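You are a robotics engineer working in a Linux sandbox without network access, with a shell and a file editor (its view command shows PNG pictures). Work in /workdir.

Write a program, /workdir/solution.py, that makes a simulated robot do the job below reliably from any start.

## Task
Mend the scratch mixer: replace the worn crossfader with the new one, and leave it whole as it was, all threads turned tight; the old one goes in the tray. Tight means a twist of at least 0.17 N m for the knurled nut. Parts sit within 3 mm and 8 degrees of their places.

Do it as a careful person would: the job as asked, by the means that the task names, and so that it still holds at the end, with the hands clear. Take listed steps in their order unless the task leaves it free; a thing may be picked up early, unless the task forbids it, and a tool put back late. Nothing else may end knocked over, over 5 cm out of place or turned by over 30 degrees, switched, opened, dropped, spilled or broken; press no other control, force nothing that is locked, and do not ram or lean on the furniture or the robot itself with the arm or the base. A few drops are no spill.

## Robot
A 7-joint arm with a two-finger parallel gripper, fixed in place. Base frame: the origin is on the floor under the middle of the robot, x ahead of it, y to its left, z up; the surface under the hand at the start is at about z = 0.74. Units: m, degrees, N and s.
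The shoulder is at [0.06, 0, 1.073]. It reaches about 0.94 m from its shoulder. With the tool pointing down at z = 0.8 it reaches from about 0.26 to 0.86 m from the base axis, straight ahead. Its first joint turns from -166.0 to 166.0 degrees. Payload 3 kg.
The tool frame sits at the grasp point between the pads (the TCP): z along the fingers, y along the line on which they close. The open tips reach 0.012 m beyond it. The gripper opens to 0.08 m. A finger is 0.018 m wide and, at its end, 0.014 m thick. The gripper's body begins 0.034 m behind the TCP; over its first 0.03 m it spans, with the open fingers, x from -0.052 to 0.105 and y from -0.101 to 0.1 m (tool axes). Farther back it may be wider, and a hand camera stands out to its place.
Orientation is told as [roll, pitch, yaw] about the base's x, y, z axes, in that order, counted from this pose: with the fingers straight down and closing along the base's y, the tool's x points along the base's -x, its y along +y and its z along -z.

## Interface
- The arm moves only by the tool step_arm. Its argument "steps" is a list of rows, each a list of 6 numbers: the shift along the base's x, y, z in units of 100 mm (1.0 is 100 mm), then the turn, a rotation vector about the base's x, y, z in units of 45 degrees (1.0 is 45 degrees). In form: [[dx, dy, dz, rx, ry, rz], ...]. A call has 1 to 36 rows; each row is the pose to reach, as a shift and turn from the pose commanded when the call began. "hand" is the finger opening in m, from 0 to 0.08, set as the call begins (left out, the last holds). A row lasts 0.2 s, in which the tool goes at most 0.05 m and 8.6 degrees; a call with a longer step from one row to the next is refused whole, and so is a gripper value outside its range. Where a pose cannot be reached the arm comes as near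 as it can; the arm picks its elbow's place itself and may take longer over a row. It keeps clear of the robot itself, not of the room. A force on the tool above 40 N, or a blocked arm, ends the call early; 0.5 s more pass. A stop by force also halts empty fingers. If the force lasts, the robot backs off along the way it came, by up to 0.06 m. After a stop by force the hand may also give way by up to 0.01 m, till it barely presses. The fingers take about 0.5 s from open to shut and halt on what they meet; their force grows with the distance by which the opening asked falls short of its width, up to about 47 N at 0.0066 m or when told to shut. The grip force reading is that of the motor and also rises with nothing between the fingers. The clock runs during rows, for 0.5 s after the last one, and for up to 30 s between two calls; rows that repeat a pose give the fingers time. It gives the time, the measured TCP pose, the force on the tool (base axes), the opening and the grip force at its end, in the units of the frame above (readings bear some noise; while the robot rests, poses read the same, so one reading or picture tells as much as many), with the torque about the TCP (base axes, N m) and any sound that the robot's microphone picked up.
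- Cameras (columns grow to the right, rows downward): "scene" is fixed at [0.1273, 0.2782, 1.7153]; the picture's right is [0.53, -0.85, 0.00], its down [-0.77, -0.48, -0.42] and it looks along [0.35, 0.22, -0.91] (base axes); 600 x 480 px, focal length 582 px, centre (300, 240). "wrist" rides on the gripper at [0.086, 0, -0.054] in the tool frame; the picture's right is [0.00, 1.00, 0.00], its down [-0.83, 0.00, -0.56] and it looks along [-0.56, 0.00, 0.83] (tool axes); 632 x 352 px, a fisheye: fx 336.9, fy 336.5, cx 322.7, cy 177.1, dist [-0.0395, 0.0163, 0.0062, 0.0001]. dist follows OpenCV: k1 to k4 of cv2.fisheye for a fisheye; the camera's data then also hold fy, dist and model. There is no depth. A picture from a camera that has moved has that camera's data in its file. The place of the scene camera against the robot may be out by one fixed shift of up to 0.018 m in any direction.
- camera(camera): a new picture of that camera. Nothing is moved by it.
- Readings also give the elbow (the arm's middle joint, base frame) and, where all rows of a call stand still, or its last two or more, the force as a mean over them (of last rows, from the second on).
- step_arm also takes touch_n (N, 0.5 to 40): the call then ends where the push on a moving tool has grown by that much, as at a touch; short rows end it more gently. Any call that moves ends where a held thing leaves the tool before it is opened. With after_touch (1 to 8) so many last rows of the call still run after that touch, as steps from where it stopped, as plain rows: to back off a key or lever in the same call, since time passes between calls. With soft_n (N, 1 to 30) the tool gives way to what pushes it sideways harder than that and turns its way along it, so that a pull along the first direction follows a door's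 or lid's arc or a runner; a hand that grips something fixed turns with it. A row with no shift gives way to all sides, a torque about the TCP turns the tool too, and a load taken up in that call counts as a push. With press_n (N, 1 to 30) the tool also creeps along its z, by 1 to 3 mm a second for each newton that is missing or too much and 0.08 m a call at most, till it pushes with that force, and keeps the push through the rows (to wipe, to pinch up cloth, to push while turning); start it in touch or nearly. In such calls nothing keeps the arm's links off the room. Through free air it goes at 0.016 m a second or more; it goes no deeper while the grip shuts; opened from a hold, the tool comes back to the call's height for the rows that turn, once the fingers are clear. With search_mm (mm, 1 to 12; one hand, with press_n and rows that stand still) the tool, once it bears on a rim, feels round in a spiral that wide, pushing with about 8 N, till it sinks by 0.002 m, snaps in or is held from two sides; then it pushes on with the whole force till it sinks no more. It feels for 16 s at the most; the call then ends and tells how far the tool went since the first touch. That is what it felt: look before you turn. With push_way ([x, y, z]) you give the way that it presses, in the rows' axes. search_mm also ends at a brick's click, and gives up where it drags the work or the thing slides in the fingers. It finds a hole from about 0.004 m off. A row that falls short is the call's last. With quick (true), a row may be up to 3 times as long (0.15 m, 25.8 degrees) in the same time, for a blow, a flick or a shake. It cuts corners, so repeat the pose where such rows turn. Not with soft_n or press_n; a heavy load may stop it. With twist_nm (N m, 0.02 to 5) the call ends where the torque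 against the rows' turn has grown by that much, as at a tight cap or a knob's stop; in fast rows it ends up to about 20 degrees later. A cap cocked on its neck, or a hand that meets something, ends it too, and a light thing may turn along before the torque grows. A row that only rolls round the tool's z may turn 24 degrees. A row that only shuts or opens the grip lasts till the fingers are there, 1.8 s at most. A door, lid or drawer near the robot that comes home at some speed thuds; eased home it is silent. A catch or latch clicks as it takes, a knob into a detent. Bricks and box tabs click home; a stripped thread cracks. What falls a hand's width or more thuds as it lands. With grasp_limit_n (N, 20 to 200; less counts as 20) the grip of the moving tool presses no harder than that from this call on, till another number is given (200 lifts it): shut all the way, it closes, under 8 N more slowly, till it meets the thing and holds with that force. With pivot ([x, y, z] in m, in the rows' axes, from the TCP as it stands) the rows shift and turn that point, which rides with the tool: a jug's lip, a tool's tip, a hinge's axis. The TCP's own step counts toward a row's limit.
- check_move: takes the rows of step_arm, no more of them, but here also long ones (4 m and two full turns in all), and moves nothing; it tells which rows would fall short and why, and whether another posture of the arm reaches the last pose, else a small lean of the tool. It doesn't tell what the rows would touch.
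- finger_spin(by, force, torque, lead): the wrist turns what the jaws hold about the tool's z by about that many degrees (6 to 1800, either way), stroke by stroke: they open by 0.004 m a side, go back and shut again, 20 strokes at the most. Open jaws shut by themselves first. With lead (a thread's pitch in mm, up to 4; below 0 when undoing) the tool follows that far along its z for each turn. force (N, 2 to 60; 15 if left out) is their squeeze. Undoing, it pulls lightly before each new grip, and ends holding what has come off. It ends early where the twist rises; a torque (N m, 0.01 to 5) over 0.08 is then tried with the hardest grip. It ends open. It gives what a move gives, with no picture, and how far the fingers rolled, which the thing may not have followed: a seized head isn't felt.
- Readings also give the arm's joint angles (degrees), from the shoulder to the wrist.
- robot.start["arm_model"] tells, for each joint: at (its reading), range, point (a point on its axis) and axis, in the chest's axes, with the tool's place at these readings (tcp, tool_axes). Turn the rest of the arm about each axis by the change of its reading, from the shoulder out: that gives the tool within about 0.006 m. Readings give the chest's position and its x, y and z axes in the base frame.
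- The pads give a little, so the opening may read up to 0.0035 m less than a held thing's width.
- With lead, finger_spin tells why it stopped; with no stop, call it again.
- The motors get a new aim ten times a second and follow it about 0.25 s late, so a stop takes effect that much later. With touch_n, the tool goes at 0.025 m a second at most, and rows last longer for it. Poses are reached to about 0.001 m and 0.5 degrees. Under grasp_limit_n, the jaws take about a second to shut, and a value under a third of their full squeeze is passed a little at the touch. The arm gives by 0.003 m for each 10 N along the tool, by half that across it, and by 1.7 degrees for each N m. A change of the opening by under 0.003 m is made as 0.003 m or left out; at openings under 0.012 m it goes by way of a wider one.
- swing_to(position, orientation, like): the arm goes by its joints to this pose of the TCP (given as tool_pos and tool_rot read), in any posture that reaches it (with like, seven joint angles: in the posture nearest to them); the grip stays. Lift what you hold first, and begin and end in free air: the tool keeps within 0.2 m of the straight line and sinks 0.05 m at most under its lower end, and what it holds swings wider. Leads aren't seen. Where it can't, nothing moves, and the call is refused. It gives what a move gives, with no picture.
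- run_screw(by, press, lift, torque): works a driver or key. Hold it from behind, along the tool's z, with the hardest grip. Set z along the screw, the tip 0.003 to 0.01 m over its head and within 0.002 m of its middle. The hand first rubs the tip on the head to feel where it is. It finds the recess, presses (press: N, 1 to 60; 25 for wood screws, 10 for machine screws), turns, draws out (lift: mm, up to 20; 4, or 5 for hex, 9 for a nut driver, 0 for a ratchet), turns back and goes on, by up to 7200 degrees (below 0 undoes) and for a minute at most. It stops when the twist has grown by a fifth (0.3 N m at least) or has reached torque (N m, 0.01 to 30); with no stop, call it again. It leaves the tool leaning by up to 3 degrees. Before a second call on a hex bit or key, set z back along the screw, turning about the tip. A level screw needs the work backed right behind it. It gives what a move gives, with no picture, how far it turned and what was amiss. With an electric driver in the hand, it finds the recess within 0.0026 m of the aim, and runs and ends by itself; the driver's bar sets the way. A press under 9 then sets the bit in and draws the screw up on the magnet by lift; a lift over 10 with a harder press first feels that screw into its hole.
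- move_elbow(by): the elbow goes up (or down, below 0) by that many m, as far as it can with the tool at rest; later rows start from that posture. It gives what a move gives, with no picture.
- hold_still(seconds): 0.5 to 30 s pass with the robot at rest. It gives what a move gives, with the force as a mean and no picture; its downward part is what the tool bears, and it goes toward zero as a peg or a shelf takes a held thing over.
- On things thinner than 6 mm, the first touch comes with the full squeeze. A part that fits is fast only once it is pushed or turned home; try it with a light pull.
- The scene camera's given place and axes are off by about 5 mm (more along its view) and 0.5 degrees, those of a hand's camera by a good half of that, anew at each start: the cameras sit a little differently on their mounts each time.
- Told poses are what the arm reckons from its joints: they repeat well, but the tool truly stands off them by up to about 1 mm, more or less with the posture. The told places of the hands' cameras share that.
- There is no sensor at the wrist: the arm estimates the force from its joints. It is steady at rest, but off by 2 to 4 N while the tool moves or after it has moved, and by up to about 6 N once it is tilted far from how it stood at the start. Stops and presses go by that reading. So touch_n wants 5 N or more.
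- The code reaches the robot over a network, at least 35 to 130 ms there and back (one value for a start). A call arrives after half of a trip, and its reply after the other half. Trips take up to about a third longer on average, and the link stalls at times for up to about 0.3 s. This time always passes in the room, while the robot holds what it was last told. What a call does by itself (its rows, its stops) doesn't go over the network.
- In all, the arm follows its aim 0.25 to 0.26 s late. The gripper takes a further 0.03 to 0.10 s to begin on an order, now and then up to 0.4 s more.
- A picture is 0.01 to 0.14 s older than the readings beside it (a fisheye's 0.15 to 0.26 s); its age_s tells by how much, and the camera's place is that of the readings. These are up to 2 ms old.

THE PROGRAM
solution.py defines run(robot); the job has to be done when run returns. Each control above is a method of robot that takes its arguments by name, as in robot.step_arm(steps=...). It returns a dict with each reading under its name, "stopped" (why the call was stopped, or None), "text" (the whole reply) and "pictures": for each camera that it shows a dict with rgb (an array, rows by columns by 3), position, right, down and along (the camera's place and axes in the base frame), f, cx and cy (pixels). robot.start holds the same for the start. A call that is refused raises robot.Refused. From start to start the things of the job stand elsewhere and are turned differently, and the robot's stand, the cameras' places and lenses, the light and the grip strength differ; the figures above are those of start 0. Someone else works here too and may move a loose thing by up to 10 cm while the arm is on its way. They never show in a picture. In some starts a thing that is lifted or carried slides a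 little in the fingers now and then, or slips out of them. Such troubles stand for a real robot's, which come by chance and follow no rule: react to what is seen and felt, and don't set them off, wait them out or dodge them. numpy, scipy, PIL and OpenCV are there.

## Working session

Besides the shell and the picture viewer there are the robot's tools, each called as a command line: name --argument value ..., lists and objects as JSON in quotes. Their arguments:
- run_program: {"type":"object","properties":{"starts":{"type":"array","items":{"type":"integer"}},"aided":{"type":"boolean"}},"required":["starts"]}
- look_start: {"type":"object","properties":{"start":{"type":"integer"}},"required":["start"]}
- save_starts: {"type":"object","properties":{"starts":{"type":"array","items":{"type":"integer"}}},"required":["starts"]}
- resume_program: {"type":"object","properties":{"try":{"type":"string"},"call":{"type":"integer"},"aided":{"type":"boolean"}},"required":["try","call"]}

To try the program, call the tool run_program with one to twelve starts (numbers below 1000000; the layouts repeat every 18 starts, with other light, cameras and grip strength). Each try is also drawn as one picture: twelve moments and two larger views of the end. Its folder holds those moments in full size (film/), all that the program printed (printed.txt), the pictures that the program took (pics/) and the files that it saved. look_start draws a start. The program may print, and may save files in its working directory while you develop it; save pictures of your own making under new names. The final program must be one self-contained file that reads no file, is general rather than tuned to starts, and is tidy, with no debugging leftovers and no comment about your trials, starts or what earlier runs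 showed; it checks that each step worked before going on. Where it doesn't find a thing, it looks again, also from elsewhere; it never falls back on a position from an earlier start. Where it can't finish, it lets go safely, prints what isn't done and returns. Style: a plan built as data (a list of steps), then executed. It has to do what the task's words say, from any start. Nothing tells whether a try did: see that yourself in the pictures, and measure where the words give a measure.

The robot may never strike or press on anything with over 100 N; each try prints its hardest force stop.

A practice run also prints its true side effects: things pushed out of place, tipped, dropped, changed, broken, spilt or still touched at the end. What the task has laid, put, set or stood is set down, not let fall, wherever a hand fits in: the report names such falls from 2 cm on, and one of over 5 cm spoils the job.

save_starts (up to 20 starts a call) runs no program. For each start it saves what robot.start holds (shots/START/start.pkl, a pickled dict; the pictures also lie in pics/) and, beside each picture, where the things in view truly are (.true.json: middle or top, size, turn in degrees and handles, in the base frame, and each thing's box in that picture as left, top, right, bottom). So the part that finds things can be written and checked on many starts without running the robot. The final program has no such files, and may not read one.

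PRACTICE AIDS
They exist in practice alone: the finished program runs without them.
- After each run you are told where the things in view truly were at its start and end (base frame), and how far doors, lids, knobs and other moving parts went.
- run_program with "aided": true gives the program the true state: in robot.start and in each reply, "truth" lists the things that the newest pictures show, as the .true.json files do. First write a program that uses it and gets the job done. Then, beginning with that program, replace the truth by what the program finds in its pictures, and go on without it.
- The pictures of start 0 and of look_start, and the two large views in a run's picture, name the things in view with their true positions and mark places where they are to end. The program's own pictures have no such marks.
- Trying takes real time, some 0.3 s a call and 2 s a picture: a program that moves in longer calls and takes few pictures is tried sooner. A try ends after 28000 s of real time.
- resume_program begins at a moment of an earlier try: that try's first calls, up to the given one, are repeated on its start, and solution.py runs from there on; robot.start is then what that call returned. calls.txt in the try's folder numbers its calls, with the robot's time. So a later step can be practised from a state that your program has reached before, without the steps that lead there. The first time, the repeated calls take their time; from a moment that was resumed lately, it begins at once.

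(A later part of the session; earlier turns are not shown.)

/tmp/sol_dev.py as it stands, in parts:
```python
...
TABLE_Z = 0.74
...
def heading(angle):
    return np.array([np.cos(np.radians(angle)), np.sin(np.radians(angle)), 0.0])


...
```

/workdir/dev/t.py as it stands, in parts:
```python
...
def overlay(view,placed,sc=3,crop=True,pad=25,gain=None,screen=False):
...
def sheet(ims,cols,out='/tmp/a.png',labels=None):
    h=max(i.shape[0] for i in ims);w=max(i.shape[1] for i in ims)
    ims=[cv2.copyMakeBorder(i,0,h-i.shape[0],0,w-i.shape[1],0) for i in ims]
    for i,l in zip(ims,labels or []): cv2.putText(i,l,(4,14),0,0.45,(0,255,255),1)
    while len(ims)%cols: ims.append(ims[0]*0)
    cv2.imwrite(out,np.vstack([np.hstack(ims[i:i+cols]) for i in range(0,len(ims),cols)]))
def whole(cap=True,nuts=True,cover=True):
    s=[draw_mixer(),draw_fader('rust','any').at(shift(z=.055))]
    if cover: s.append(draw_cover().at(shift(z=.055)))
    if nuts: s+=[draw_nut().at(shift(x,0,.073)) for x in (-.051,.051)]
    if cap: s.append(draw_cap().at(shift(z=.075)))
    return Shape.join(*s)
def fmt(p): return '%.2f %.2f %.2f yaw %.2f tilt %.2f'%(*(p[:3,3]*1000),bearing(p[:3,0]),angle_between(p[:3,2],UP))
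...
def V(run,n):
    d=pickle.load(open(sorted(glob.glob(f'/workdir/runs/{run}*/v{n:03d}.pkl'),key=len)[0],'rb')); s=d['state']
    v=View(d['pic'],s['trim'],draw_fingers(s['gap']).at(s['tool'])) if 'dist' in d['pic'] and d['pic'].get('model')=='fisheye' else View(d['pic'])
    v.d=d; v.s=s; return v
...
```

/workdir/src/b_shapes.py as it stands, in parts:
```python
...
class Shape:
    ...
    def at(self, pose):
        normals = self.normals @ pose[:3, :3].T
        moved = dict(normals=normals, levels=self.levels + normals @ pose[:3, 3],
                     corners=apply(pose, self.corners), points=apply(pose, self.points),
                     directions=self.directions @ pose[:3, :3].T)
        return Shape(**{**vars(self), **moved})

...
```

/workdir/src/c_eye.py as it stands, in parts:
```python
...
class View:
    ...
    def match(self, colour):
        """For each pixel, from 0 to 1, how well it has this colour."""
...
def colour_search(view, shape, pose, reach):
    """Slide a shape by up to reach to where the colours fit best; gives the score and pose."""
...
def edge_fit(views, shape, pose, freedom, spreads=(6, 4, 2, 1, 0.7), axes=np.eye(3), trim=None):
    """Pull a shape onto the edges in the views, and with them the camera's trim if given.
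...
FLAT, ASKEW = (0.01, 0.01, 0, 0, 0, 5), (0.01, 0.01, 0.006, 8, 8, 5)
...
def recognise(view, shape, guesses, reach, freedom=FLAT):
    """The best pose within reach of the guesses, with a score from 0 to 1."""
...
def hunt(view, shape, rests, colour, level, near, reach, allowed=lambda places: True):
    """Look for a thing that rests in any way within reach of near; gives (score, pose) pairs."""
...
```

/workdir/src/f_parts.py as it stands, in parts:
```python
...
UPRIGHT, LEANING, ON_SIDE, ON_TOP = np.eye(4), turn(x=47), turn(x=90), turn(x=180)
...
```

```bash
cd /workdir; cat src/d_bench*; cat dev/hook.py; head -c 5000 runs/068_start136/log.txt
```

```text
# ------------------------------------------------------------------ room on the table

BUMP = 4.0  # the cost of a pose in which the hand would meet something


def underside(opening):
    """Points on the lower side of the fingers, the palm and the camera, in the tool frame."""
    points = [(x, side * (out + thick), z, side)
              for side in (-1, 1) for x in (-9, 0, 9) for thick in (0, 7, 14)
              for out, z in ((0, 12), (8, -8), (18, -24))]
    points += [(x, y, z, 0) for y in np.linspace(-101, 101, 15)
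               for x, z in ((-51, -44), (-34, -38), (-17, -34), (0, -34), (17, -34), (34, -38))]
    points += [(x, y, z, 0) for y in np.linspace(-45, 45, 7)
               for x, z in ((50, -39), (66, -39), (82, -39), (94, -48), (105, -58))]
    shut, sides = np.hsplit(np.array(points), [3])
    return shut / 1000 + np.multiply.outer(opening, sides * [0, 0.5, 0])


CAMERA, WRIST = np.array([0.086, 0.0, -0.054]), np.array([0.0, 0.0, -0.207])
UNDER_WRIST = np.vstack([np.c_[circle(width, sides=sides), np.full(sides, -0.085)]
                         for width, sides in ((0.08, 6), (0.16, 12), (0.24, 18))])


def carried(poses, points):
    """For each pose, where these points of its frame are."""
    return points @ poses[:, :3, :3].transpose(0, 2, 1) + poses[:, None, :3, 3]


def hand_points(tools, opening):
    """For each tool pose and opening, the low points of the hand and the wrist."""
    return np.concatenate([carried(tools, underside(opening)),
                           carried(tools, WRIST[None]) + UNDER_WRIST], axis=1)


class Bench:
    """The heights of what stands on the table, carved out of pictures from several sides."""

    CELL = 0.005
    SPAN = 0.75
    LEVELS = (0.0, 0.015, 0.03, 0.045, 0.06, 0.09, 0.13, 0.3)

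    def __init__(self, views, centre):
        self.corner = np.asarray(centre)[:2] - self.SPAN
        count = int(2 * self.SPAN / self.CELL)
        places = self.corner + self.CELL * np.moveaxis(np.indices((count, count)), 0, -1)
        open_air = []
        for level in self.LEVELS[:-1]:
            points = np.dstack([places, np.full((count, count), TABLE_Z + level)])
            fringe = np.ones((1, 1) if level else (7, 7))
            seen = [view.sample(cv2.erode(view.match("table"), fringe), view.project(points), 0.0)
                    for view in views]
            open_air.append(np.max(seen, 0) > 0.7)
        self.heights = np.array(self.LEVELS)[np.argmax(open_air + [np.ones_like(open_air[0])], 0)]
        for index in (1, 2):
            filled = ndimage.binary_opening(~open_air[index], iterations=2)
            self.heights = np.maximum(self.heights, filled * self.LEVELS[index])
        patches, _ = ndimage.label(ndimage.binary_opening(open_air[0], iterations=2))
        top = places[patches == 1 + np.bincount(patches[patches > 0] - 1, minlength=1).argmax()]
        self.table, self.strangers = self.patch(top), self.patch([])
        self.heights[self.patch(np.vstack([top, circle(0.3)])) & ~self.table] = 0

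    def cells(self, points):
        cells = np.round((np.asarray(points)[..., :2] - self.corner) / self.CELL)
        return np.int32(np.clip(cells, 0, len(self.heights) - 1))

    def patch(self, points):
        """The cells within the convex outline of the points."""
        mask = np.zeros(self.heights.shape, np.uint8)
        if len(points):
            cv2.fillConvexPoly(mask, cv2.convexHull(self.cells(points)[:, ::-1].copy()), 1)
        return mask > 0

    def places(self):
        """A grid of places on the table, and how far each is from its edge."""
        cells = np.argwhere(self.table[::4, ::4]) * 4
        margins = self.CELL * ndimage.distance_transform_edt(self.table)
        return self.corner + self.CELL * cells, margins[tuple(cells.T)]

    def block(self, points):
        self.heights = np.maximum(self.heights, 0.03 * self.patch(points))

    def forget(self, shape):
        """Take a thing and the low strip that it hides out of the map; its drawing stands in."""
        distance = self.CELL * ndimage.distance_transform_edt(~self.patch(shape.corners))
        hidden = np.ptp(shape.corners[:, 2]) / 4 * (self.heights <= self.LEVELS[1])
        self.heights[distance < 0.016 + hidden] = 0

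    def note_strangers(self):
        """What is left in the map, once the things of the job are out, is none of them."""
        filled = ndimage.binary_fill_holes(self.table & (self.heights > 0))
        self.strangers = ndimage.binary_dilation(ndimage.binary_erosion(filled, iterations=2))

    def heights_of(self, shape):
        return np.max([self.patch(corners) * (corners[:, 2].max() - TABLE_Z)
                       for corners in shape.solids()], 0)

    def crowding(self, points, mixer, things):
        """For each row of points, how much they are in or close to something."""
        rows, columns = np.moveaxis(self.cells(points), -1, 0)
        delicate = self.heights_of(mixer)
        everything = np.max([self.heights, delicate, *map(self.heights_of, things)], 0)

        def depths(heights, margin):
            near = ndimage.maximum_filter(heights, 2 * margin + 1)[rows, columns]
            return np.clip(TABLE_Z + near + 0.004 - points[..., 2], 0, 0.015) * (near > 0)

        inland = ndimage.binary_erosion(self.table, iterations=4)[rows, columns]
        bumps = sum(weight * (inland & (depths(heights, 1) > 0.004)).any(-1)
                    for heights, weight in ((everything, 1), (delicate, 2)))
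        return BUMP * bumps + sum(weight * depths(everything, margin).sum(-1)
                                  for margin, weight in ((0, 30), (2, 5), (5, 1)))


# ---- dev hook
import pickle, time, traceback, sys
LOG = open('log.txt', 'w', buffering=1)
DEV = dict(n=0, truth=[], t=0, views=0)
def log(*a): print(f"[{DEV['n']:3d} {DEV['t']:6.1f}]", *a, file=LOG)
def _f(p): return 'None' if p is None else '(%.1f %.1f %.1f yaw %.1f tilt %.1f)' % (*(p[:3, 3] * 1000), bearing(p[:3, 0]), angle_between(p[:3, 2], UP))
TN = {'cap': 'fader cap', 'cover': 'fader cover', 'worn fader': 'worn crossfader', 'new fader': 'new crossfader', 'tray': 'scrap tray', 'left nut': 'knurled nut', 'right nut': 'knurled nut', 'mixer': 'scratch mixer', 'holder': 'spare part holder'}
def _tr(name, near):
    c = [t for t in DEV['truth'] if t['name'] == TN[name]]
    if not c: return ''
    t = min(c, key=lambda t: np.linalg.norm(np.array(t.get('centre', t.get('top'))) - near))
    p = np.array(t.get('centre', t.get('top')))
    return 'TRUE d=%s yaw %s tilt %s' % (np.round((near - p) * 1000, 1).tolist(), t.get('yaw'), t.get('tilt'))
def _mid(part, pose): return apply(pose, part.shape.middle())
class Spy:
    def __init__(s, r): s.r = r; s.start = r.start; s.Refused = r.Refused
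    def __getattr__(s, name):
        def call(**kw):
            d = getattr(s.r, name)(**kw); DEV['n'] += 1; DEV['t'] = d.get('time_s', DEV['t'])
            if d.get('truth'): DEV['truth'] = d['truth']
            if name == 'camera': return d
            extra = [l for l in d['text'].split('\n') if not l.startswith(('chest', 'elbow', 'joint', 'time_s', 'tool_', 'contact_', 'moment', 'finger_gap', 'grip_force', 'every row', 'mean force'))]
            k = {a: b for a, b in kw.items() if a not in ('steps', 'quick', 'push_way', 'grasp_limit_n')}
            if name == 'check_move':
                if extra: log('   check', extra[0][:200])
            else: log('  ', name if name != 'step_arm' else f"x{len(kw['steps'])}", k or '', np.round(np.array(d['tool_pos']) * 1000, 1).tolist(), d['tool_rot'], 'F', d['contact_force'], 'gap %.1f' % (d['finger_gap'] * 1000), 'J', *np.int32(d['joint angles']), ' / '.join(x for x in extra if not x.startswith('stops so far')).replace('the force on the tool changed by as much as was asked; the commanded pose now lies on the row\'s line, as far along as the tool got', 'TOUCH')[:300])
            return d
        return call
def _wrap(owner, name, after=None, before=None):
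    orig = owner[name] if isinstance(owner, dict) else getattr(owner, name)
    def w(*a, **k):
        if before: before(*a, **k)
        r = orig(*a, **k)
        if after: after(r, *a, **k)
        return r
    if isinstance(owner, dict): owner[name] = w
    else: setattr(owner, name, w)
G = globals()
def _state(shop): return {k: v for k, v in vars(shop).items() if k not in ('arm', 'bench', 'parts', 'casing')} | {'parts': {n: {k: getattr(p, k) for k in ('pose', 'hold', 'seated')} for n, p in shop.parts.items()}, 'load': shop.arm.load and shop.arm.load.name, 'tool': shop.arm.pose, 'gap': shop.arm.gap}
def _pic(r, arm, camera):
    DEV['views'] += 1
    pickle.dump(dict(pic=r, state=_state(DEV['shop']), truth=DEV['truth']), open('v%03d.pkl' % DEV['views'], 'wb'))
    log('   view', DEV['views'], camera)
_wrap(Arm, 'picture', _pic)
_wrap(Workshop, '__init__', lambda r, s, robot: DEV.update(shop=s))
_wrap(G, 'edge_fit', lambda r, *a, **k: DEV.setdefault('sup', []).append(round(r[1], 2)))
_wrap(G, 'recognise', lambda r, *a, **k: DEV.update(rec=r))
_mx = lambda s: _f(s.mixer) + ' ' + _tr('mixer', apply(s.mixer, (0, .076, .0415)))
_wrap(Workshop, 'find_mixer', lambda r, s: log('found mixer %.2f' % DEV['rec'][0], _mx(s)))
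_wrap(Workshop, 'track_mixer', lambda r, s, v: log('mixer', DEV['sup'][-1], _mx(s)))
_wrap(Workshop, 'calibrate', lambda r, s, v: log('calibrated', DEV['sup'][-1], _mx(s), np.round(s.trim[:3, 3] * 1000, 1), np.round(turn_between(np.eye(4), s.trim), 2)))
_wrap(Workshop, 'map_bench', lambda r, s, *a: pickle.dump(vars(s.bench), open('bench.pkl', 'wb')))
_wrap(Workshop, 'shows', lambda r, s, v, p, others=(): log('shows', p.name, r, '%.2f' % DEV['rec'][0], ['%.2f' % o[0] for o in others], _f(p.pose), p.pose is not None and _tr(p.name, _mid(p, p.pose))))
_wrap(Workshop, 'in_tray', lambda r, s, p: log('in tray', r))
_wrap(Workshop, 'sightings', lambda r, s, p, *a: log('sightings', p.name, [('%.2f' % sc, _f(po)) for sc, po in r]))
_wrap(Workshop, 'standoff', lambda r, s, p, v: log('standoff', p.name, '%.1f' % (r * 1000), DEV['sup'][-3:], _tr(p.name, _mid(p, s.seat_of(p)))))
_wrap(Workshop, 'see_hold', lambda r, s, p, v: log('in hand', p.name, r, DEV['sup'][-3:], 'off', np.round((place_of(p.hold) - place_of(inverse(p.grip.frame))) * 1000, 1), np.round(turn_between(inverse(p.grip.frame), p.hold), 1), _tr(p.name, _mid(p, s.arm.pose @ p.hold))))
_wrap(Workshop, 'first_in_reach', lambda r, s, tools, costs, *a: log('none of cost %.2f' % min(costs)) if r is None else log('chose cost %.2f (best %.2f)' % (costs[r], min(costs)), _f(tools[r]), 'wind %.0f' % wind_of(tools[r])))
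_wrap(G, 'attempt', None, lambda shop, title, *a: log('=====', title))
_init = Setback.__init__
Setback.__init__ = lambda s, m: (log('!!!!! SETBACK', m), _init(s, m))[1]
_run = run
def run(robot):
    t0 = time.process_time()
    try: _run(Spy(robot))
    except Exception:
        log(traceback.format_exc()); print(traceback.format_exc()[-200:])
    print('t=%.0f calls=%d cpu=%.0f' % (DEV['t'], DEV['n'], time.process_time() - t0))
_wrap(Arm, 'untwist', None, lambda a: (log('UNTWIST', a.reading['joint angles']), print('untwist', DEV['n'], a.reading['joint angles'])))
_wrap(Arm, 'elbow_is_out', lambda r, a: r and log('ELBOW OUT'))
[  0    0.0] ===== find the mixer, the tray and the new fader
[  1    0.0]    view 1 scene
[  2    5.2]    x9  [662.5, -28.9, 989.7] [0.0, 0.1, -43.4] F [1.2, -0.2, 0.5] gap 80.0 J 13 14 -17 112 5 53 37 
[  3    5.2]    view 2 wrist
[  4    7.9]    x9  [319.2, 224.6, 1090.2] [0.0, -0.2, 35.3] F [1.4, -0.5, 0.3] gap 80.0 J 40 -38 0 151 0 66 5 
[  5    7.9]    view 3 wrist
[  6   12.9]    x10  [652.4, -44.9, 989.4] [0.0, 0.1, -42.7] F [0.4, -0.2, -0.7] gap 80.0 J 12 13 -17 114 5 53 34 
[  7   12.9]    view 4 wrist
[  8   16.4]    x14  [100.3, 376.4, 1089.5] [0.1, -0.2, 75.0] F [1.3, -0.7, 0.1] gap 80.0 J 65 -32 16 146 9 65 0 
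[  9   16.4]    view 5 wrist
[ 10   21.5]    x11  [388.6, -33.8, 1090.1] [0.0, 0.1, -5.2] F [1.1, -1.1, -0.5] gap 80.0 J 15 -43 -19 152 -13 69 11 
[ 11   21.5]    view 6 wrist
[ 12   26.1]    x7  [652.2, -42.0, 990.2] [-0.3, 0.1, -42.7] F [1.0, -0.4, 0.3] gap 80.0 J 16 13 -21 114 5 53 34 
[ 13   26.1]    view 7 wrist
[ 14   32.8]    x18  [-129.1, 357.3, 1084.8] [0.1, -0.2, 106.4] F [1.0, -0.9, 0.4] gap 80.0 J -21 32 143 142 -20 66 28 out of reach, approached as far as the arm can: row 17 (row 17: the arm would meet the robot's body; short by 0.038 m and 9.0 degrees)
[ 14   32.8] UNTWIST [-21.9, 32.4, 143.8, 142.3, -20.2, 66.0, 28.4]
[ 15   33.7]    x2  [-128.7, 357.3, 1089.7] [0.2, -0.2, 106.2] F [1.2, -0.8, -0.7] gap 80.0 J -21 32 144 141 -20 66 28 
[ 16   36.6]    x8  [-203.3, 564.9, 1040.1] [0.0, 0.2, 154.6] F [1.1, -1.3, -0.4] gap 80.0 J 57 31 68 102 -31 68 -19 
[ 17   39.3]    swing_to {'position': [-0.2033, 0.5649, 1.0401], 'orientation': [0.0, 0.2, 154.6], 'like': [np.float64(109.86585308323593), 10, 0, 115, 0, 55, -45]} [-203.6, 565.1, 1040.3] [0.0, 0.5, 154.8] F [0.2, -1.3, -0.9] gap 80.0 J 113 14 1 103 0 62 -39 
[ 18   43.0]    x6  [-164.6, 353.0, 1089.6] [-0.3, -0.6, 114.9] F [0.8, -0.4, 0.5] gap 80.0 J 6 43 125 138 -36 74 37 
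[ 19   43.0]    view 8 wrist
[ 20   45.9]    x2  [-164.7, 353.3, 1095.0] [0.1, -0.3, 114.9] F [1.5, -1.0, -1.8] gap 80.0 J 6 43 126 137 -35 74 37 
[ 21   45.9]    view 9 scene
[ 22   48.0]    x2  [-164.7, 353.1, 1090.3] [0.0, -0.3, 114.9] F [0.5, 0.2, 0.3] gap 80.0 J 6 43 125 137 -35 74 37 
[ 22   48.0] ELBOW OUT
[ 23   48.9]    move_elbow {'by': 0.3} [-164.7, 353.2, 1090.4] [0.1, -0.3, 114.9] F [0.5, 0.2, 0.4] gap 80.0 J 6 43 125 137 -35 74 37 out of reach, approached as far as the arm can: row 1
[ 24   49.8]    x2  [-164.6, 353.0, 1089.4] [0.1, 0.4, 114.9] F [0.2, -0.4, 0.6] gap 80.0 J 6 43 125 137 -35 74 37 
[ 24   49.8] UNTWIST [6.9, 43.3, 125.3, 137.5, -35.2, 74.6, 37.0]
[ 25   50.8]    x2  [-165.2, 353.7, 1094.7] [0.2, 0.4, 114.9] F [1.2, -1.8, -2.2] gap 80.0 J 6 43 125 136 -34 75 36 
[ 26   52.9]    x8  [-253.4, 544.0, 1039.6] [0.1, 0.5, 159.9] F [1.7, -0.6, -0.7] gap 80.0 J 58 42 77 99 -43 74 -13 
[ 27   55.9]    swing_to {'position': [-0.2534, 0.544, 1.0396], 'orientation': [0.1, 0.5, 159.9], 'like': [np.float64(114.99911962970843), 10, 0, 115, 0, 55, -45]} [-253.8, 544.0, 1040.0] [0.3, 0.4, 159.9] F [1.7, -0.8, 0.0] gap 80.0 J 118 15 1 102 0 62 -39 
[ 28   59.4]    x5  [-164.0, 353.6, 1089.9] [-0.3, -0.2, 114.9] F [1.0, -1.3, -0.2] gap 80.0 J 6 43 125 137 -35 74 37 
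[ 29   59.4]    view 10 wrist
[ 30   63.6]    x6  [-214.8, 312.7, 1089.0] [-0.2, 0.0, 124.9] F [0.8, -0.6, 0.8] gap 80.0 J 47 89 121 133 -66 112 60 out of reach, approached as far as the arm can: row 2 (row 2: the arm would meet the robot's body; short by 0.042 m and 6.0 degrees)
[ 30   63.6] ELBOW OUT
[ 31   64.4]    move_elbow {'by': 0.3} [-214.5, 312.9, 1089.1] [-0.1, 0.0, 124.8] F [0.7, -0.6, 0.8] gap 80.0 J 47 89 121 133 -66 112 60 out of reach, approached as far as the arm can: row 1
[ 32   65.2]    x5  [-214.5, 313.0, 1089.2] [-0.1, 0.0, 124.8] F [0.7, -0.5, 0.8] gap 80.0 J 47 89 121 133 -66 112 60 out of reach, approached as far as the arm can: row 1 (row 1: the arm would meet the robot's body; short by 0.051 m and 8.0 degrees)
[ 32   65.2] UNTWIST [47.3, 89.0, 121.9, 133.3, -66.2, 112.0, 60.7]
[ 33   66.1]    x2  [-214.5, 312.8, 1094.7] [-0.1, 0.0, 124.8] F [0.5, -0.4, -0.6] gap 80.0 J 47 88 122 132 -65 112 60 
[ 34   68.3]    x8  [-338.9, 495.3, 1040.8] [0.1, 0.2, 169.6] F [-0.1, -1.8, 0.4] gap 80.0 J 70 80 104 95 -79 103 -2 
[ 35   69.9]    x8  [-348.4, 273.7, 1073.5] [-0.4, -0.1, 159.5] F [-0.1, -0.4, 0.9] gap 80.0 J 66 79 113 122 -68 103 34 out of reach, approached as far as the arm can: row 5 (row 5: the arm would meet the robot's body; short by 0.015 m and 1.0 degrees)
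[ 35   69.9] !!!!! SETBACK the arm did not get where it was sent
[ 36   70.8]    x2  [-348.6, 273.4, 1079.0] [-0.2, 0.0, 159.6] F [1.2, -0.1, -1.2] gap 80.0 J 66 78 113 122 -67 103 34 
[ 37   70.8]    view 11 scene
[ 38   72.5]    x3  [-348.6, 273.5, 1079.0] [-0.2, 0.0, 159.6] F [1.2, 0.0, -1.2] gap 80.0 J 66 78 113 122 -67 103 34 out of reach, approached as far as the arm can: row 1 (row 1: the arm would meet the robot's body; short by 0.027 m and 9.0 degrees)
[ 38   72.5] ELBOW OUT
[ 39   73.3]    mov
```

```bash
cd /workdir; cat > /tmp/f.py <<'E'
exec(open('/workdir/dev/t.py').read())
ims=[]
for n in (1,2,3,4):
    v=V('068_start136',n); im=(v.rgb-2).clip(0,255).astype(np.uint8)[...,::-1].copy(); ims.append(im)
    print(n, v.eye.round(3), v.s['tool'][:3,3].round(3))
sheet(ims,2)
E
python3 /tmp/f.py
```

```text
1 [0.336 0.111 2.086] [0.397 0.279 1.064]
2 [0.6   0.031 1.044] [ 0.662 -0.029  0.99 ]
3 [0.249 0.174 1.145] [0.319 0.225 1.09 ]
4 [0.59  0.013 1.045] [ 0.652 -0.045  0.989]
```

View /tmp/a.png

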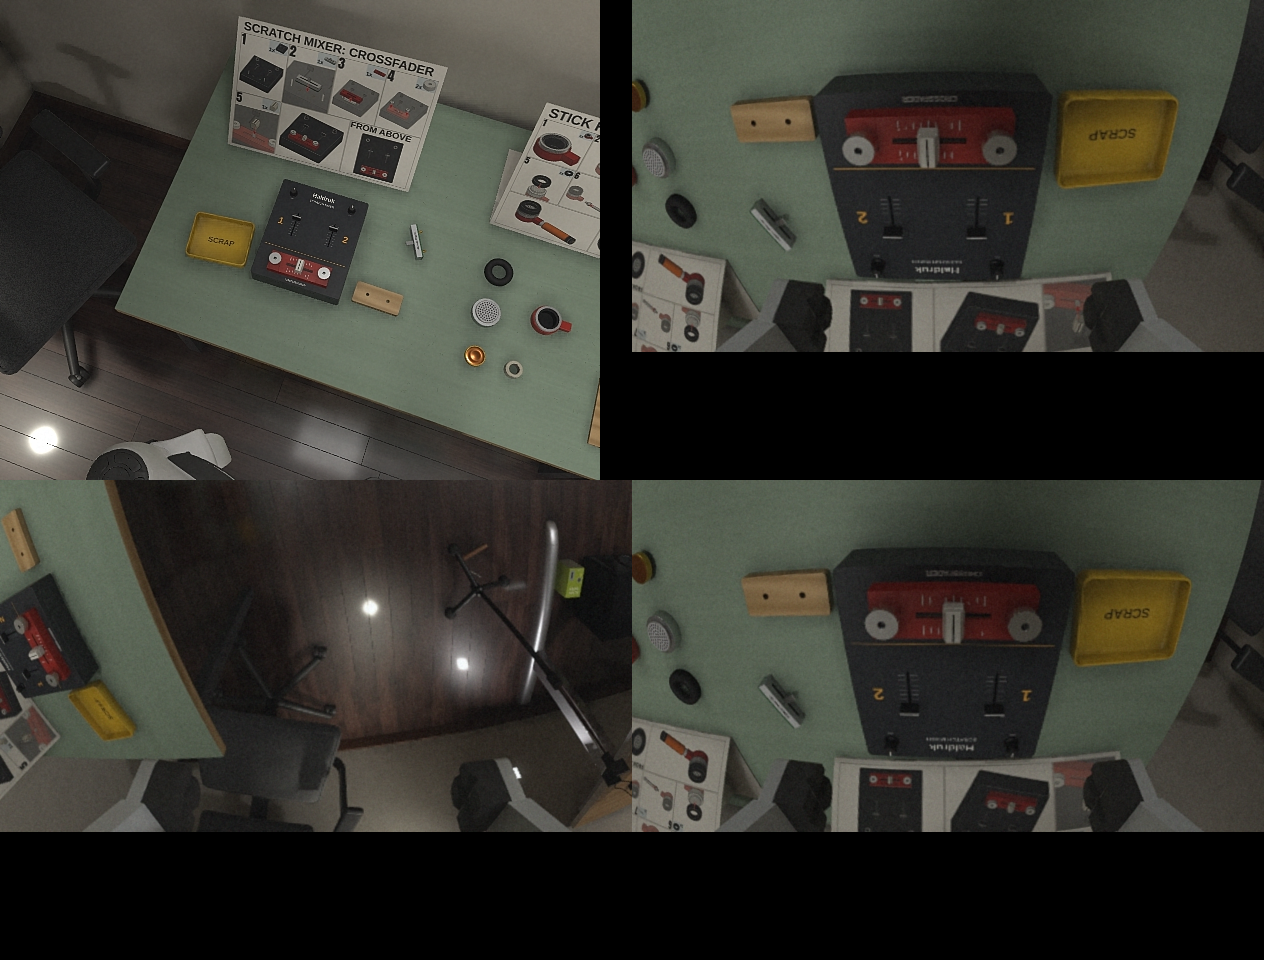

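```bash
cd /workdir; cat > /tmp/f.py <<'E'
exec(open('/workdir/dev/t.py').read())
shape=whole()
ims=[]
v1=V('068_start136',1)
found=hunt(v1,shape,[(UPRIGHT,range(0,360,15))],'black',TABLE_Z,0.4*heading(35),0.7)
s,p=max(found,key=score_of); print(s,fmt(p))
for n in (2,4,7):
    v=V('068_start136',n)
    cs=colour_search(v,shape,p,0.04); print('colour',cs[0],fmt(cs[1]))
    r=recognise(v,shape,[p],0.04); print(n,r[0],fmt(r[1]) if r[1] is not None else None)
    q,sup,_=edge_fit([v],shape,r[1] if r[1] is not None else cs[1],FLAT); print('sup',sup,colour_search(v,shape,q,0)[0])
    ims.append(overlay(v,shape.at(q),sc=2,crop=False))
    if n==2:
        for c in ('black','red','table'):
            ims.append(cv2.resize(cv2.cvtColor(np.uint8(v.match(c)*255),cv2.COLOR_GRAY2BGR),None,fx=2,fy=2))
        print(np.median(v.tones[190:240,290:330].reshape(-1,3),0))
sheet([cv2.resize(i,None,fx=.6,fy=.6) for i in ims[:4]],2)
E
python3 /tmp/f.py
```

```text
0.842389391206306 691.68 -55.93 740.00 yaw -133.33 tilt 0.00
colour 0.6162880289292789 675.23 -73.41 740.00 yaw -133.33 tilt 0.00
2 0.3853140900544721 675.58 -68.23 740.00 yaw -134.61 tilt 0.00
sup 0.4766151528276734 0.657993501191592
[-0.7770215  -0.13665748 -0.11004233]
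colour 0.5794775351918731 675.37 -73.51 740.00 yaw -133.33 tilt 0.00
4 0.3810327190531985 675.86 -67.92 740.00 yaw -134.94 tilt 0.00
sup 0.47849405000555456 0.6321041712805295
colour 0.6011127241317618 668.23 -66.72 740.00 yaw -133.33 tilt 0.00
7 0.3762166618202808 675.79 -67.87 740.00 yaw -134.66 tilt 0.00
sup 0.4718280003869509 0.6348996542145153
```

View /tmp/a.png

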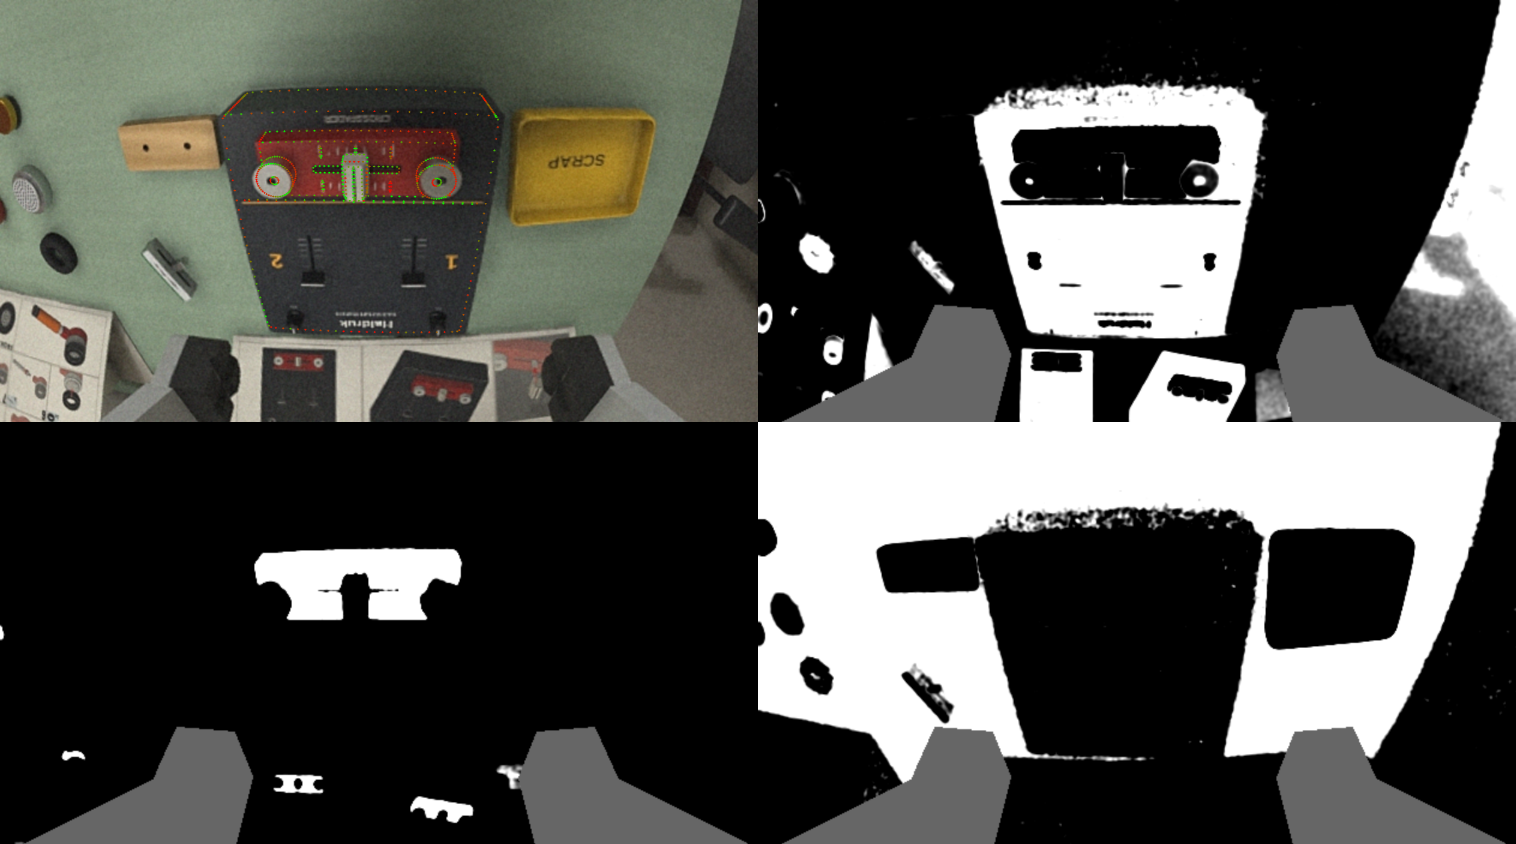

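```bash
cd /workdir; cat > /tmp/f.py <<'E'
exec(open('/workdir/dev/t.py').read())
shape=whole()
v1=V('068_start136',1)
found=hunt(v1,shape,[(UPRIGHT,range(0,360,15))],'black',TABLE_Z,0.4*heading(35),0.7)
s,p=max(found,key=score_of); print(s,fmt(p))
for n in (2,4,7):
    v=V('068_start136',n)
    for fr in (FLAT,(0.01,0.01,0.004,0,0,5),(0.01,0.01,0.005,0.5,0.5,5),ASKEW):
        r=recognise(v,shape,[p],0.04,fr); print(n,fr,r[0],fmt(r[1]))
print(v.d['pic']['f'],v.d['pic']['fy'],v.d['pic']['cx'],v.d['pic']['cy'],v.d['pic']['dist'])
E
python3 /tmp/f.py; grep -h "found mixer" runs/06[1-8]*/log.txt runs/05*/log.txt | awk '{for(i=1;i<=NF;i++) if($i=="mixer") print $(i+1)}' | sort -n | tr '\n' ' '; echo; grep -h "calibrated" runs/06[1-8]*/log.txt runs/05*/log.txt | cut -c1-200 | sed 's/.*calibrated//' | sort -n | head -20
```

```text
0.842389391206306 691.68 -55.93 740.00 yaw -133.33 tilt 0.00
2 (0.01, 0.01, 0, 0, 0, 5) 0.3853140900544721 675.58 -68.23 740.00 yaw -134.61 tilt 0.00
2 (0.01, 0.01, 0.004, 0, 0, 5) 0.6828372962706857 672.45 -63.89 749.44 yaw -133.54 tilt 0.00
2 (0.01, 0.01, 0.005, 0.5, 0.5, 5) 0.6830341092795045 672.35 -63.91 749.46 yaw -133.55 tilt 0.08
2 (0.01, 0.01, 0.006, 8, 8, 5) 0.6830186272153974 672.34 -63.91 749.47 yaw -133.55 tilt 0.09
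4 (0.01, 0.01, 0, 0, 0, 5) 0.3810327190531985 675.86 -67.92 740.00 yaw -134.94 tilt 0.00
4 (0.01, 0.01, 0.004, 0, 0, 5) 0.6719275197144301 672.26 -64.11 749.74 yaw -133.67 tilt 0.00
4 (0.01, 0.01, 0.005, 0.5, 0.5, 5) 0.6747495010151285 672.15 -64.01 749.80 yaw -133.66 tilt 0.12
4 (0.01, 0.01, 0.006, 8, 8, 5) 0.6750627261629959 672.14 -64.00 749.82 yaw -133.66 tilt 0.13
7 (0.01, 0.01, 0, 0, 0, 5) 0.3762166618202808 675.79 -67.87 740.00 yaw -134.66 tilt 0.00
7 (0.01, 0.01, 0.004, 0, 0, 5) 0.6650176368581692 672.29 -63.72 749.64 yaw -133.55 tilt 0.00
7 (0.01, 0.01, 0.005, 0.5, 0.5, 5) 0.6640743921243016 672.37 -63.68 749.65 yaw -133.55 tilt 0.07
7 (0.01, 0.01, 0.006, 8, 8, 5) 0.6639883745911712 672.37 -63.68 749.66 yaw -133.54 tilt 0.08
336.9 336.5 322.7 177.1 [-0.0395  0.0163  0.0062  0.0001]
0.41 0.43 0.45 0.47 0.48 0.48 0.50 0.50 0.55 0.55 0.55 0.56 0.58 0.58 0.58 0.60 0.61 0.62 0.63 0.63 0.63 0.66 0.66 0.66 0.67 0.67 0.68 0.68 0.68 0.69 0.69 0.69 0.70 0.70 0.70 0.70 0.71 0.72 0.72 0.72 0.72 0.72 0.73 0.73 0.74 0.75 0.75 0.76 0.76 0.77 0.78 0.78 0.78 
 0.71 (580.8 375.5 740.0 yaw -84.8 tilt 0.0)  [-0.8 -1.6 -2.1] [-0.15 -0.15  0.18]
 0.71 (611.9 451.2 740.0 yaw -95.6 tilt 0.0)  [-4.2 -0.9 -2.3] [ 0.55  0.68 -0.41]
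 0.72 (518.1 404.6 740.0 yaw -97.4 tilt 0.0)  [2.5 0.7 0.4] [ 0.02  0.22 -0.41]
 0.72 (555.0 396.2 740.0 yaw -82.2 tilt 0.0)  [ 0.2 -2.   6. ] [-0.25  0.05  0.18]
 0.73 (537.7 375.0 740.0 yaw -102.3 tilt 0.0)  [-1.2 -0.3 -0.2] [ 0.26  0.16 -0.18]
 0.73 (604.0 469.6 740.0 yaw -87.9 tilt 0.0)  [-1.3 -1.8  0.2] [-0.31 -0.05 -0.29]
 0.75 (368.6 420.0 740.0 yaw -100.8 tilt 0.0)  [ 2.2  2.9 -0.3] [ 0.37 -0.11 -0.29]
 0.75 (556.1 396.2 740.0 yaw -81.9 tilt 0.0)  [-0.2  1.3  3.6] [-0.23 -0.02 -0.43]
 0.75 (556.8 395.2 740.0 yaw -82.2 tilt 0.0)  [-3.3  0.9  3.2] [ 0.25 -0.03  0.06]
 0.75 (576.4 466.8 740.0 yaw -85.5 tilt 0.0)  [-0.7 -1.2  4.2] [-0.1  -0.01  0.27]
 0.76 (415.5 428.8 740.0 yaw -101.0 tilt 0.0)  [ 0.6  3.6 -2.2] [ 0.12 -0.16 -0.24]
 0.76 (580.4 375.9 740.0 yaw -84.5 tilt 0.0)  [-1.5  2.4 -0.9] [ 0.22  0.02 -0.28]
 0.77 (369.4 421.3 740.0 yaw -100.8 tilt 0.0)  [-0.6  1.  -8.7] [-0.17  0.   -0.  ]
 0.77 (398.4 438.0 740.0 yaw -76.4 tilt 0.0)  [-1.2  1.6 -3.7] [-0.19  0.09 -0.35]
 0.77 (576.9 466.6 740.0 yaw -85.1 tilt 0.0)  [-0.5  0.2  5.1] [-0.01 -0.04 -0.09]
 0.77 (596.9 464.0 740.0 yaw -94.6 tilt 0.0)  [1.5 1.7 0.3] [-0.16 -0.02 -0.02]
 0.78 (398.8 437.7 740.0 yaw -76.5 tilt 0.0)  [ 1.6  0.6 -4.2] [ 0.28  0.14 -0.38]
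 0.78 (602.6 469.4 740.0 yaw -88.0 tilt 0.0)  [-3.1  1.6  2.5] [ 0.25  0.11 -0.29]
 0.78 (674.2 -68.0 740.0 yaw -133.9 tilt 0.0)  [-1.  -1.5 -2. ] [-0.06  0.17 -0.13]
 0.79 (368.5 420.1 740.0 yaw -101.5 tilt 0.0)  [-1.6  2.2  3.9] [-0.58 -0.06  0.63]
```

```bash
cd /workdir; grep -n "SETBACK\|DROP\|=====" runs/068_start134/log.txt | head -40; n=$(grep -n "does not come to rest" runs/068_start134/log.txt | head -1 | cut -d: -f1); sed -n "$((n-45)),$((n+25))p" runs/068_start134/log.txt | cut -c1-230
```

```text
1:[  0    0.0] ===== find the mixer, the tray and the new fader
44:[ 29   50.6] ===== pull off the cap
54:[ 37   65.9] >>>>> DROP cap wall 2 (542.6 449.2 806.7 yaw -77.9 tilt 20.0)
57:[ 39   69.4] !!!!! SETBACK dropped
102:[ 70  115.2] !!!!! SETBACK the cap does not come to rest where it is meant to
113:[ 78  129.4] !!!!! SETBACK the cap does not come to rest where it is meant to
121:[ 84  137.7] !!!!! SETBACK the cap does not come to rest where it is meant to
132:[ 92  151.2] !!!!! SETBACK the cap does not come to rest where it is meant to
143:[100  164.9] !!!!! SETBACK the cap does not come to rest where it is meant to
151:[106  173.6] !!!!! SETBACK the cap does not come to rest where it is meant to
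162:[114  188.4] !!!!! SETBACK the cap does not come to rest where it is meant to
171:[120  200.1] !!!!! SETBACK the cap does not come to rest where it is meant to
179:[126  208.7] !!!!! SETBACK the cap does not come to rest where it is meant to
190:[134  223.8] !!!!! SETBACK the cap does not come to rest where it is meant to
204:[144  236.8] !!!!! SETBACK the cap does not come to rest where it is meant to
216:[153  251.3] !!!!! SETBACK the cap does not come to rest where it is meant to
224:[159  259.4] !!!!! SETBACK the cap does not come to rest where it is meant to
225:[159  259.4] ===== let go
233:[165  268.7] !!!!! SETBACK the cap does not come to rest where it is meant to
248:[178  278.1] !!!!! SETBACK the cap does not come to rest where it is meant to
257:[185  291.6] !!!!! SETBACK the cap does not come to rest where it is meant to
266:[192  301.2] !!!!! SETBACK the cap does not come to rest where it is meant to
278:[201  313.9] !!!!! SETBACK the cap does not come to rest where it is meant to
287:[208  327.0] !!!!! SETBACK the cap does not come to rest where it is meant to
296:[215  337.2] !!!!! SETBACK the cap does not come to rest where it is meant to
305:[222  346.0] !!!!! SETBACK the cap does not come to rest where it is meant to
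315:[229  356.2] !!!!! SETBACK the cap does not come to rest where it is meant to
324:[236  365.3] !!!!! SETBACK the cap does not come to rest where it is meant to
331:[241  371.8] !!!!! SETBACK the cap does not come to rest where it is meant to
340:[248  380.9] !!!!! SETBACK the cap does not come to rest where it is meant to
347:[253  388.8] !!!!! SETBACK the cap does not come to rest where it is meant to
356:[260  399.1] !!!!! SETBACK the cap does not come to rest where it is meant to
[ 39   69.4] !!!!! SETBACK dropped
[ 40   70.4]    x1 {'hand': 0.055600000000000004} [597.4, 463.2, 846.9] [-0.2, -0.1, -4.5] F [-0.1, 0.1, 0.9] gap 55.6 J 60 47 -25 86 23 51 32 
[ 41   71.6]    x3  [597.2, 463.4, 865.3] [-0.2, -0.1, -4.5] F [0.5, 0.0, -0.1] gap 55.6 J 61 45 -25 86 22 53 33 
[ 42   72.6]    x2 {'hand': 0.08} [597.4, 463.3, 869.2] [-0.2, -0.1, -4.5] F [0.8, 0.1, 0.2] gap 79.7 J 61 45 -25 86 22 53 33 
[ 43   72.6]    view 16 wrist
[ 43   72.6] mixer 0.89 (597.2 463.4 740.0 yaw -94.7 tilt 0.0) 
[ 43   72.6] standoff cap inf [0.25, 0.22, 0.23] 
[ 44   72.6] chose cost 0.01 (best 0.01) (597.6 463.1 865.0 yaw -97.2 tilt 180.0) wind 0
[ 45   74.7]    x6 {'hand': 0.08} [597.8, 462.9, 865.5] [0.2, 0.2, 82.7] F [-0.8, 1.0, 0.3] gap 79.7 J 50 42 -11 87 9 51 -47 
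[ 46   74.7]    view 17 wrist
[ 46   74.7] sightings cap [('0.32', '(572.5 460.4 795.0 yaw -2.2 tilt 0.0)'), ('0.30', '(572.2 456.8 795.0 yaw -4.3 tilt 0.0)'), ('0.24', '(584.1 447.1 820.5 yaw -41.7 tilt 90.0)'), ('0.23', '(576.6 448.1 813.0 yaw 6.0 tilt 0.0)'
[ 46   74.7] shows cap False 0.19 ['0.32', '0.30', '0.24', '0.23', '0.26', '0.25', '0.10'] (597.6 463.1 815.0 yaw -94.7 tilt 0.0) 
[ 47   74.7] chose cost 0.02 (best 0.02) (584.9 431.9 940.0 yaw -112.2 tilt 180.0) wind -14
[ 48   80.6]    x3 {'hand': 0.08} [584.8, 431.6, 940.2] [0.2, 0.1, 67.7] F [0.0, 0.6, 0.6] gap 79.7 J 52 31 -15 94 9 55 -34 
[ 49   80.6]    view 18 wrist
[ 49   80.6] sightings cap [('0.64', '(499.5 409.8 747.5 yaw 150.7 tilt 90.0)'), ('0.39', '(608.5 530.6 802.5 yaw -121.8 tilt 90.0)'), ('0.39', '(608.8 531.5 802.5 yaw -127.3 tilt 90.0)'), ('0.26', '(721.3 413.6 806.9 yaw -160.0 t
[ 50   80.6] chose cost 0.01 (best 0.01) (507.7 412.1 865.0 yaw -95.9 tilt 180.0) wind 0
[ 51   85.9]    x3 {'hand': 0.08} [507.7, 411.9, 864.9] [-0.2, -0.1, 83.9] F [-0.4, 0.1, -0.2] gap 79.7 J 53 26 -10 114 7 38 -46 
[ 52   85.9]    view 19 wrist
[ 52   85.9] sightings cap [('0.61', '(499.6 410.2 747.5 yaw 150.2 tilt 90.0)')]
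[ 52   85.9] shows cap True 0.19 ['0.61', '0.53', '0.53'] (499.6 410.2 747.5 yaw 150.2 tilt 90.0) 
[ 52   85.9] none of cost 46.00
[ 53   85.9] chose cost 3.50 (best 3.50) (507.3 412.3 754.5 yaw -179.8 tilt 180.0) wind -84
[ 54   91.7]    x11 {'hand': 0.04} [507.4, 412.3, 808.7] [-0.1, 0.0, 0.1] F [0.1, 0.1, 0.5] gap 39.6 J 65 36 -23 112 23 35 27 
[ 55   91.7]    view 20 wrist
[ 55   91.7] shows cap True 0.75 [] (499.8 410.5 747.5 yaw 148.8 tilt 90.0) 
[ 56   92.8]    x2 {'hand': 0.04} [507.2, 412.7, 809.7] [-0.1, 0.0, -1.2] F [-0.2, 0.0, -0.2] gap 39.6 J 66 36 -23 112 23 35 28 
[ 57   97.1]    x19 {'touch_n': 7} [507.6, 412.0, 754.6] [-0.1, 0.0, -1.2] F [-0.2, 0.8, 2.1] gap 39.6 J 63 42 -19 110 26 31 26 
[ 58   98.5]    x1 {'hand': 0} [507.6, 412.0, 754.7] [-0.1, 0.0, -1.2] F [-0.2, 0.8, 2.1] gap 23.9 J 63 42 -19 110 26 31 26 
[ 59   98.5]    view 21 wrist
[ 59   98.5] in hand cap True [0.29, 0.35, 0.13] off [ 5.8  1.1 -4.2] [-0.9 17.4  0.8] 
[ 60  100.2]    x4 {'touch_n': 15} [507.5, 412.1, 763.3] [-0.1, 0.0, -1.2] F [-1.4, -0.2, 0.1] gap 23.9 J 63 41 -20 111 25 31 27 
[ 61  101.7]    x5  [507.4, 411.8, 809.5] [-0.1, 0.0, -1.2] F [-0.8, 0.3, -0.2] gap 23.8 J 66 36 -23 112 23 35 28 
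[ 62  101.7] chose cost 0.43 (best 0.43) (590.5 167.4 758.5 yaw 120.0 tilt 124.0) wind -121
[ 63  106.2]    x16  [585.9, 171.3, 809.5] [-0.9, -17.5, -73.9] F [-1.7, 0.1, 0.6] gap 23.9 J 71 41 -48 123 23 34 83 
[ 63  106.2] ELBOW OUT
[ 64  107.6]    move_elbow {'by': 0.3} [586.1, 171.2, 809.7] [-0.9, -17.5, -73.9] F [-0.5, 0.7, 2.0] gap 23.8 J 48 30 -26 123 -7 31 104 out of reach, approached as far as the arm can: row 1
[ 65  108.7]    x2  [586.0, 171.3, 809.1] [-0.9, -17.5, -73.9] F [-1.2, 1.3, 2.7] gap 23.8 J 48 30 -26 123 -7 31 104 
[ 66  108.7]    view 22 wrist
[ 66  108.7] in hand cap True [0.36, 0.53, 0.28] off [  3.7   0.8 -15.5] [-0.8 32.8  0.9] 
[ 67  112.0]    x11  [587.0, 169.5, 771.5] [-1.1, -32.2, -74.0] F [-1.5, 0.5, 4.6] gap 23.9 J 66 45 -41 119 -3 33 110 
[ 67  112.0] ELBOW OUT
[ 68  113.1]    move_elbow {'by': 0.3} [586.9, 169.6, 771.5] [-1.1, -32.1, -74.1] F [-1.9, 0.0, 3.2] gap 23.8 J 58 41 -34 119 -15 34 118 out of reach, approached as far as the arm can: row 1
[ 69  114.0]    x2  [587.4, 169.8, 772.7] [-1.2, -32.7, -73.6] F [-1.4, -0.4, 4.6] gap 23.8 J 59 41 -34 119 -16 35 118 
[ 70  115.2]    x12 {'touch_n': 7} [587.0, 170.8, 771.3] [-1.1, -31.9, -73.6] F [-2.4, 1.0, 4.8] gap 23.8 J 61 42 -36 119 -12 34 115 stopped in row 3: TOUCH
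[ 70  115.2] !!!!! SETBACK the cap does not come to rest where it is meant to
[ 71  117.4]    x8  [587.0, 169.3, 864.2] [-1.3, -33.2, -73.5] F [-1.3, 0.7, 0.5] gap 23.8 J 78 38 -54 122 -3 42 105 
[ 72  117.4] chose cost 2.15 (best 2.15) (546.0 64.2 758.5 yaw -90.0 tilt 124.0) wind 38
[ 73  123.6]    x18  [548.5, 60.4, 800.9] [-1.3, -33.1, 76.3] F [1.1, 0.7, -1.1] gap 23.8 J 70 56 -69 135 102 76 -141 
[ 73  123.6] ELBOW OUT
[ 74  125.5]    move_elbow {'by': 0.3} [548.8, 60.3, 801.3] [-1.0, -33.1, 76.1] F [1.6, -1.5, -0.2] gap 23.8 J 25 24 -22 135 79 40 -142 out of reach, approached as far as the arm can: row 1
[ 75  126.5]    x2  [547.6, 60.7, 800.8] [-1.4, -32.8, 76.3] F [1.7, -1.3, 0.0] gap 23.8 J 25 23 -22 135 80 39 -142 
[ 76  126.5]    view 23 wrist
[ 76  126.5] in hand cap True [0.62, 0.56, 0.17] off [ -3.1   0.5 -18.9] [-0.5 31.   0.8] 
[ 77  128.0]    x3  [546.8, 56.8, 764.5] [-0.8, -31.2, 76.0] F [1.2, 0.0, 0.8] gap 23.8 J 24 29 -20 132 83 39 -145 
[ 78  129.4]    x12 {'touch_n': 7} [546.4, 56.8, 759.8] [-0.7, -31.2, 76.0] F [0.5, -0.4, 1.5] gap 23.8 J 23 30 -20 132 84 39 -146 stopped in row 4: TOUCH
[ 78  129.4] !!!!! SETBACK the cap does not come to rest where it is meant to
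[ 79  131.8]    x9  [546.6, 56.7, 865.3] [-0.8, -31.2, 76.1] F [1.0, -0.4, -1.3] gap 23.8 J 26 12 -25 139 66 38 -129 
[ 80  131.8] chose cost 7.37 (best 7.37) (553.8 -100.3 758.5 yaw -150.0 tilt 124.0) wind -5
[ 81  135.2]    x11  [547.4, -104.7, 794.9] [-1.0, -30.8, 16.3] F [-0.5, -0.8, 0.2] gap 23.8 J 22 26 -29 135 115 23 -129 
[ 82  135.2]    view 24 wrist
[ 82  135.2] in hand cap True [0.17, 0.89, 0.43] off [ -3.1   0.5 -18.9] [-0.5 31.   0.8] 
[ 83  136.4]    x3  [548.0, -105.3, 764.4] [-0.8, -31.2, 16.2] F [-0.4, -1.1, 0.0] gap 23.8 J 21 32 -29 133 121 26 -133 
[ 84  137.7]    x12 {'touch_n': 7} [548.2, -104.7, 759.8] [-0.8, -31.2, 16.2] F [-0.5, -0.1, 2.1] gap 23.8 J 21 33 -29 133 122 27 -133 stopped in row 4: TOUCH
[ 84  137.7] !!!!! SETBACK the cap does not come to rest where it is meant to
[ 85  140.1]    x9  [548.1, -104.9, 864.8] [-0.8, -31.2, 16.2] F [-1.7, 0.0, 0.4] gap 23.8 J 23 14 -30 140 99 17 -116 
[ 86  140.1] chose cost 12.17 (best 12.17) (728.3 166.5 758.5 yaw 105.0 tilt 124.0) wind -133
[ 87  146.1]    x17  [725.0, 173.9, 794.3] [-0.7, -31.1, -88.9] F [-1.4, -0.2, 0.6] gap 23.8 J 66 84 -70 78 47 70 90 
[ 87  146.1] ELBOW OUT
[ 88  147.8]    move_elbow {'by': 0.3} [725.4, 173.7, 795.0] [-0.6, -31.1, -88.9] F [-1.8, 0.8, 0.2] gap 23.8 J 42 57 -29 80 -4 59 115 out of reach, approached as far as the arm can: row 1
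[ 89  148.8]    x2  [725.0, 173.4, 794.3] [-0.7, -31.1, -89.5] F [-1.7, 1.3, 0.9] gap 23.8 J 42 57 -29 80 -4 59 115 
```

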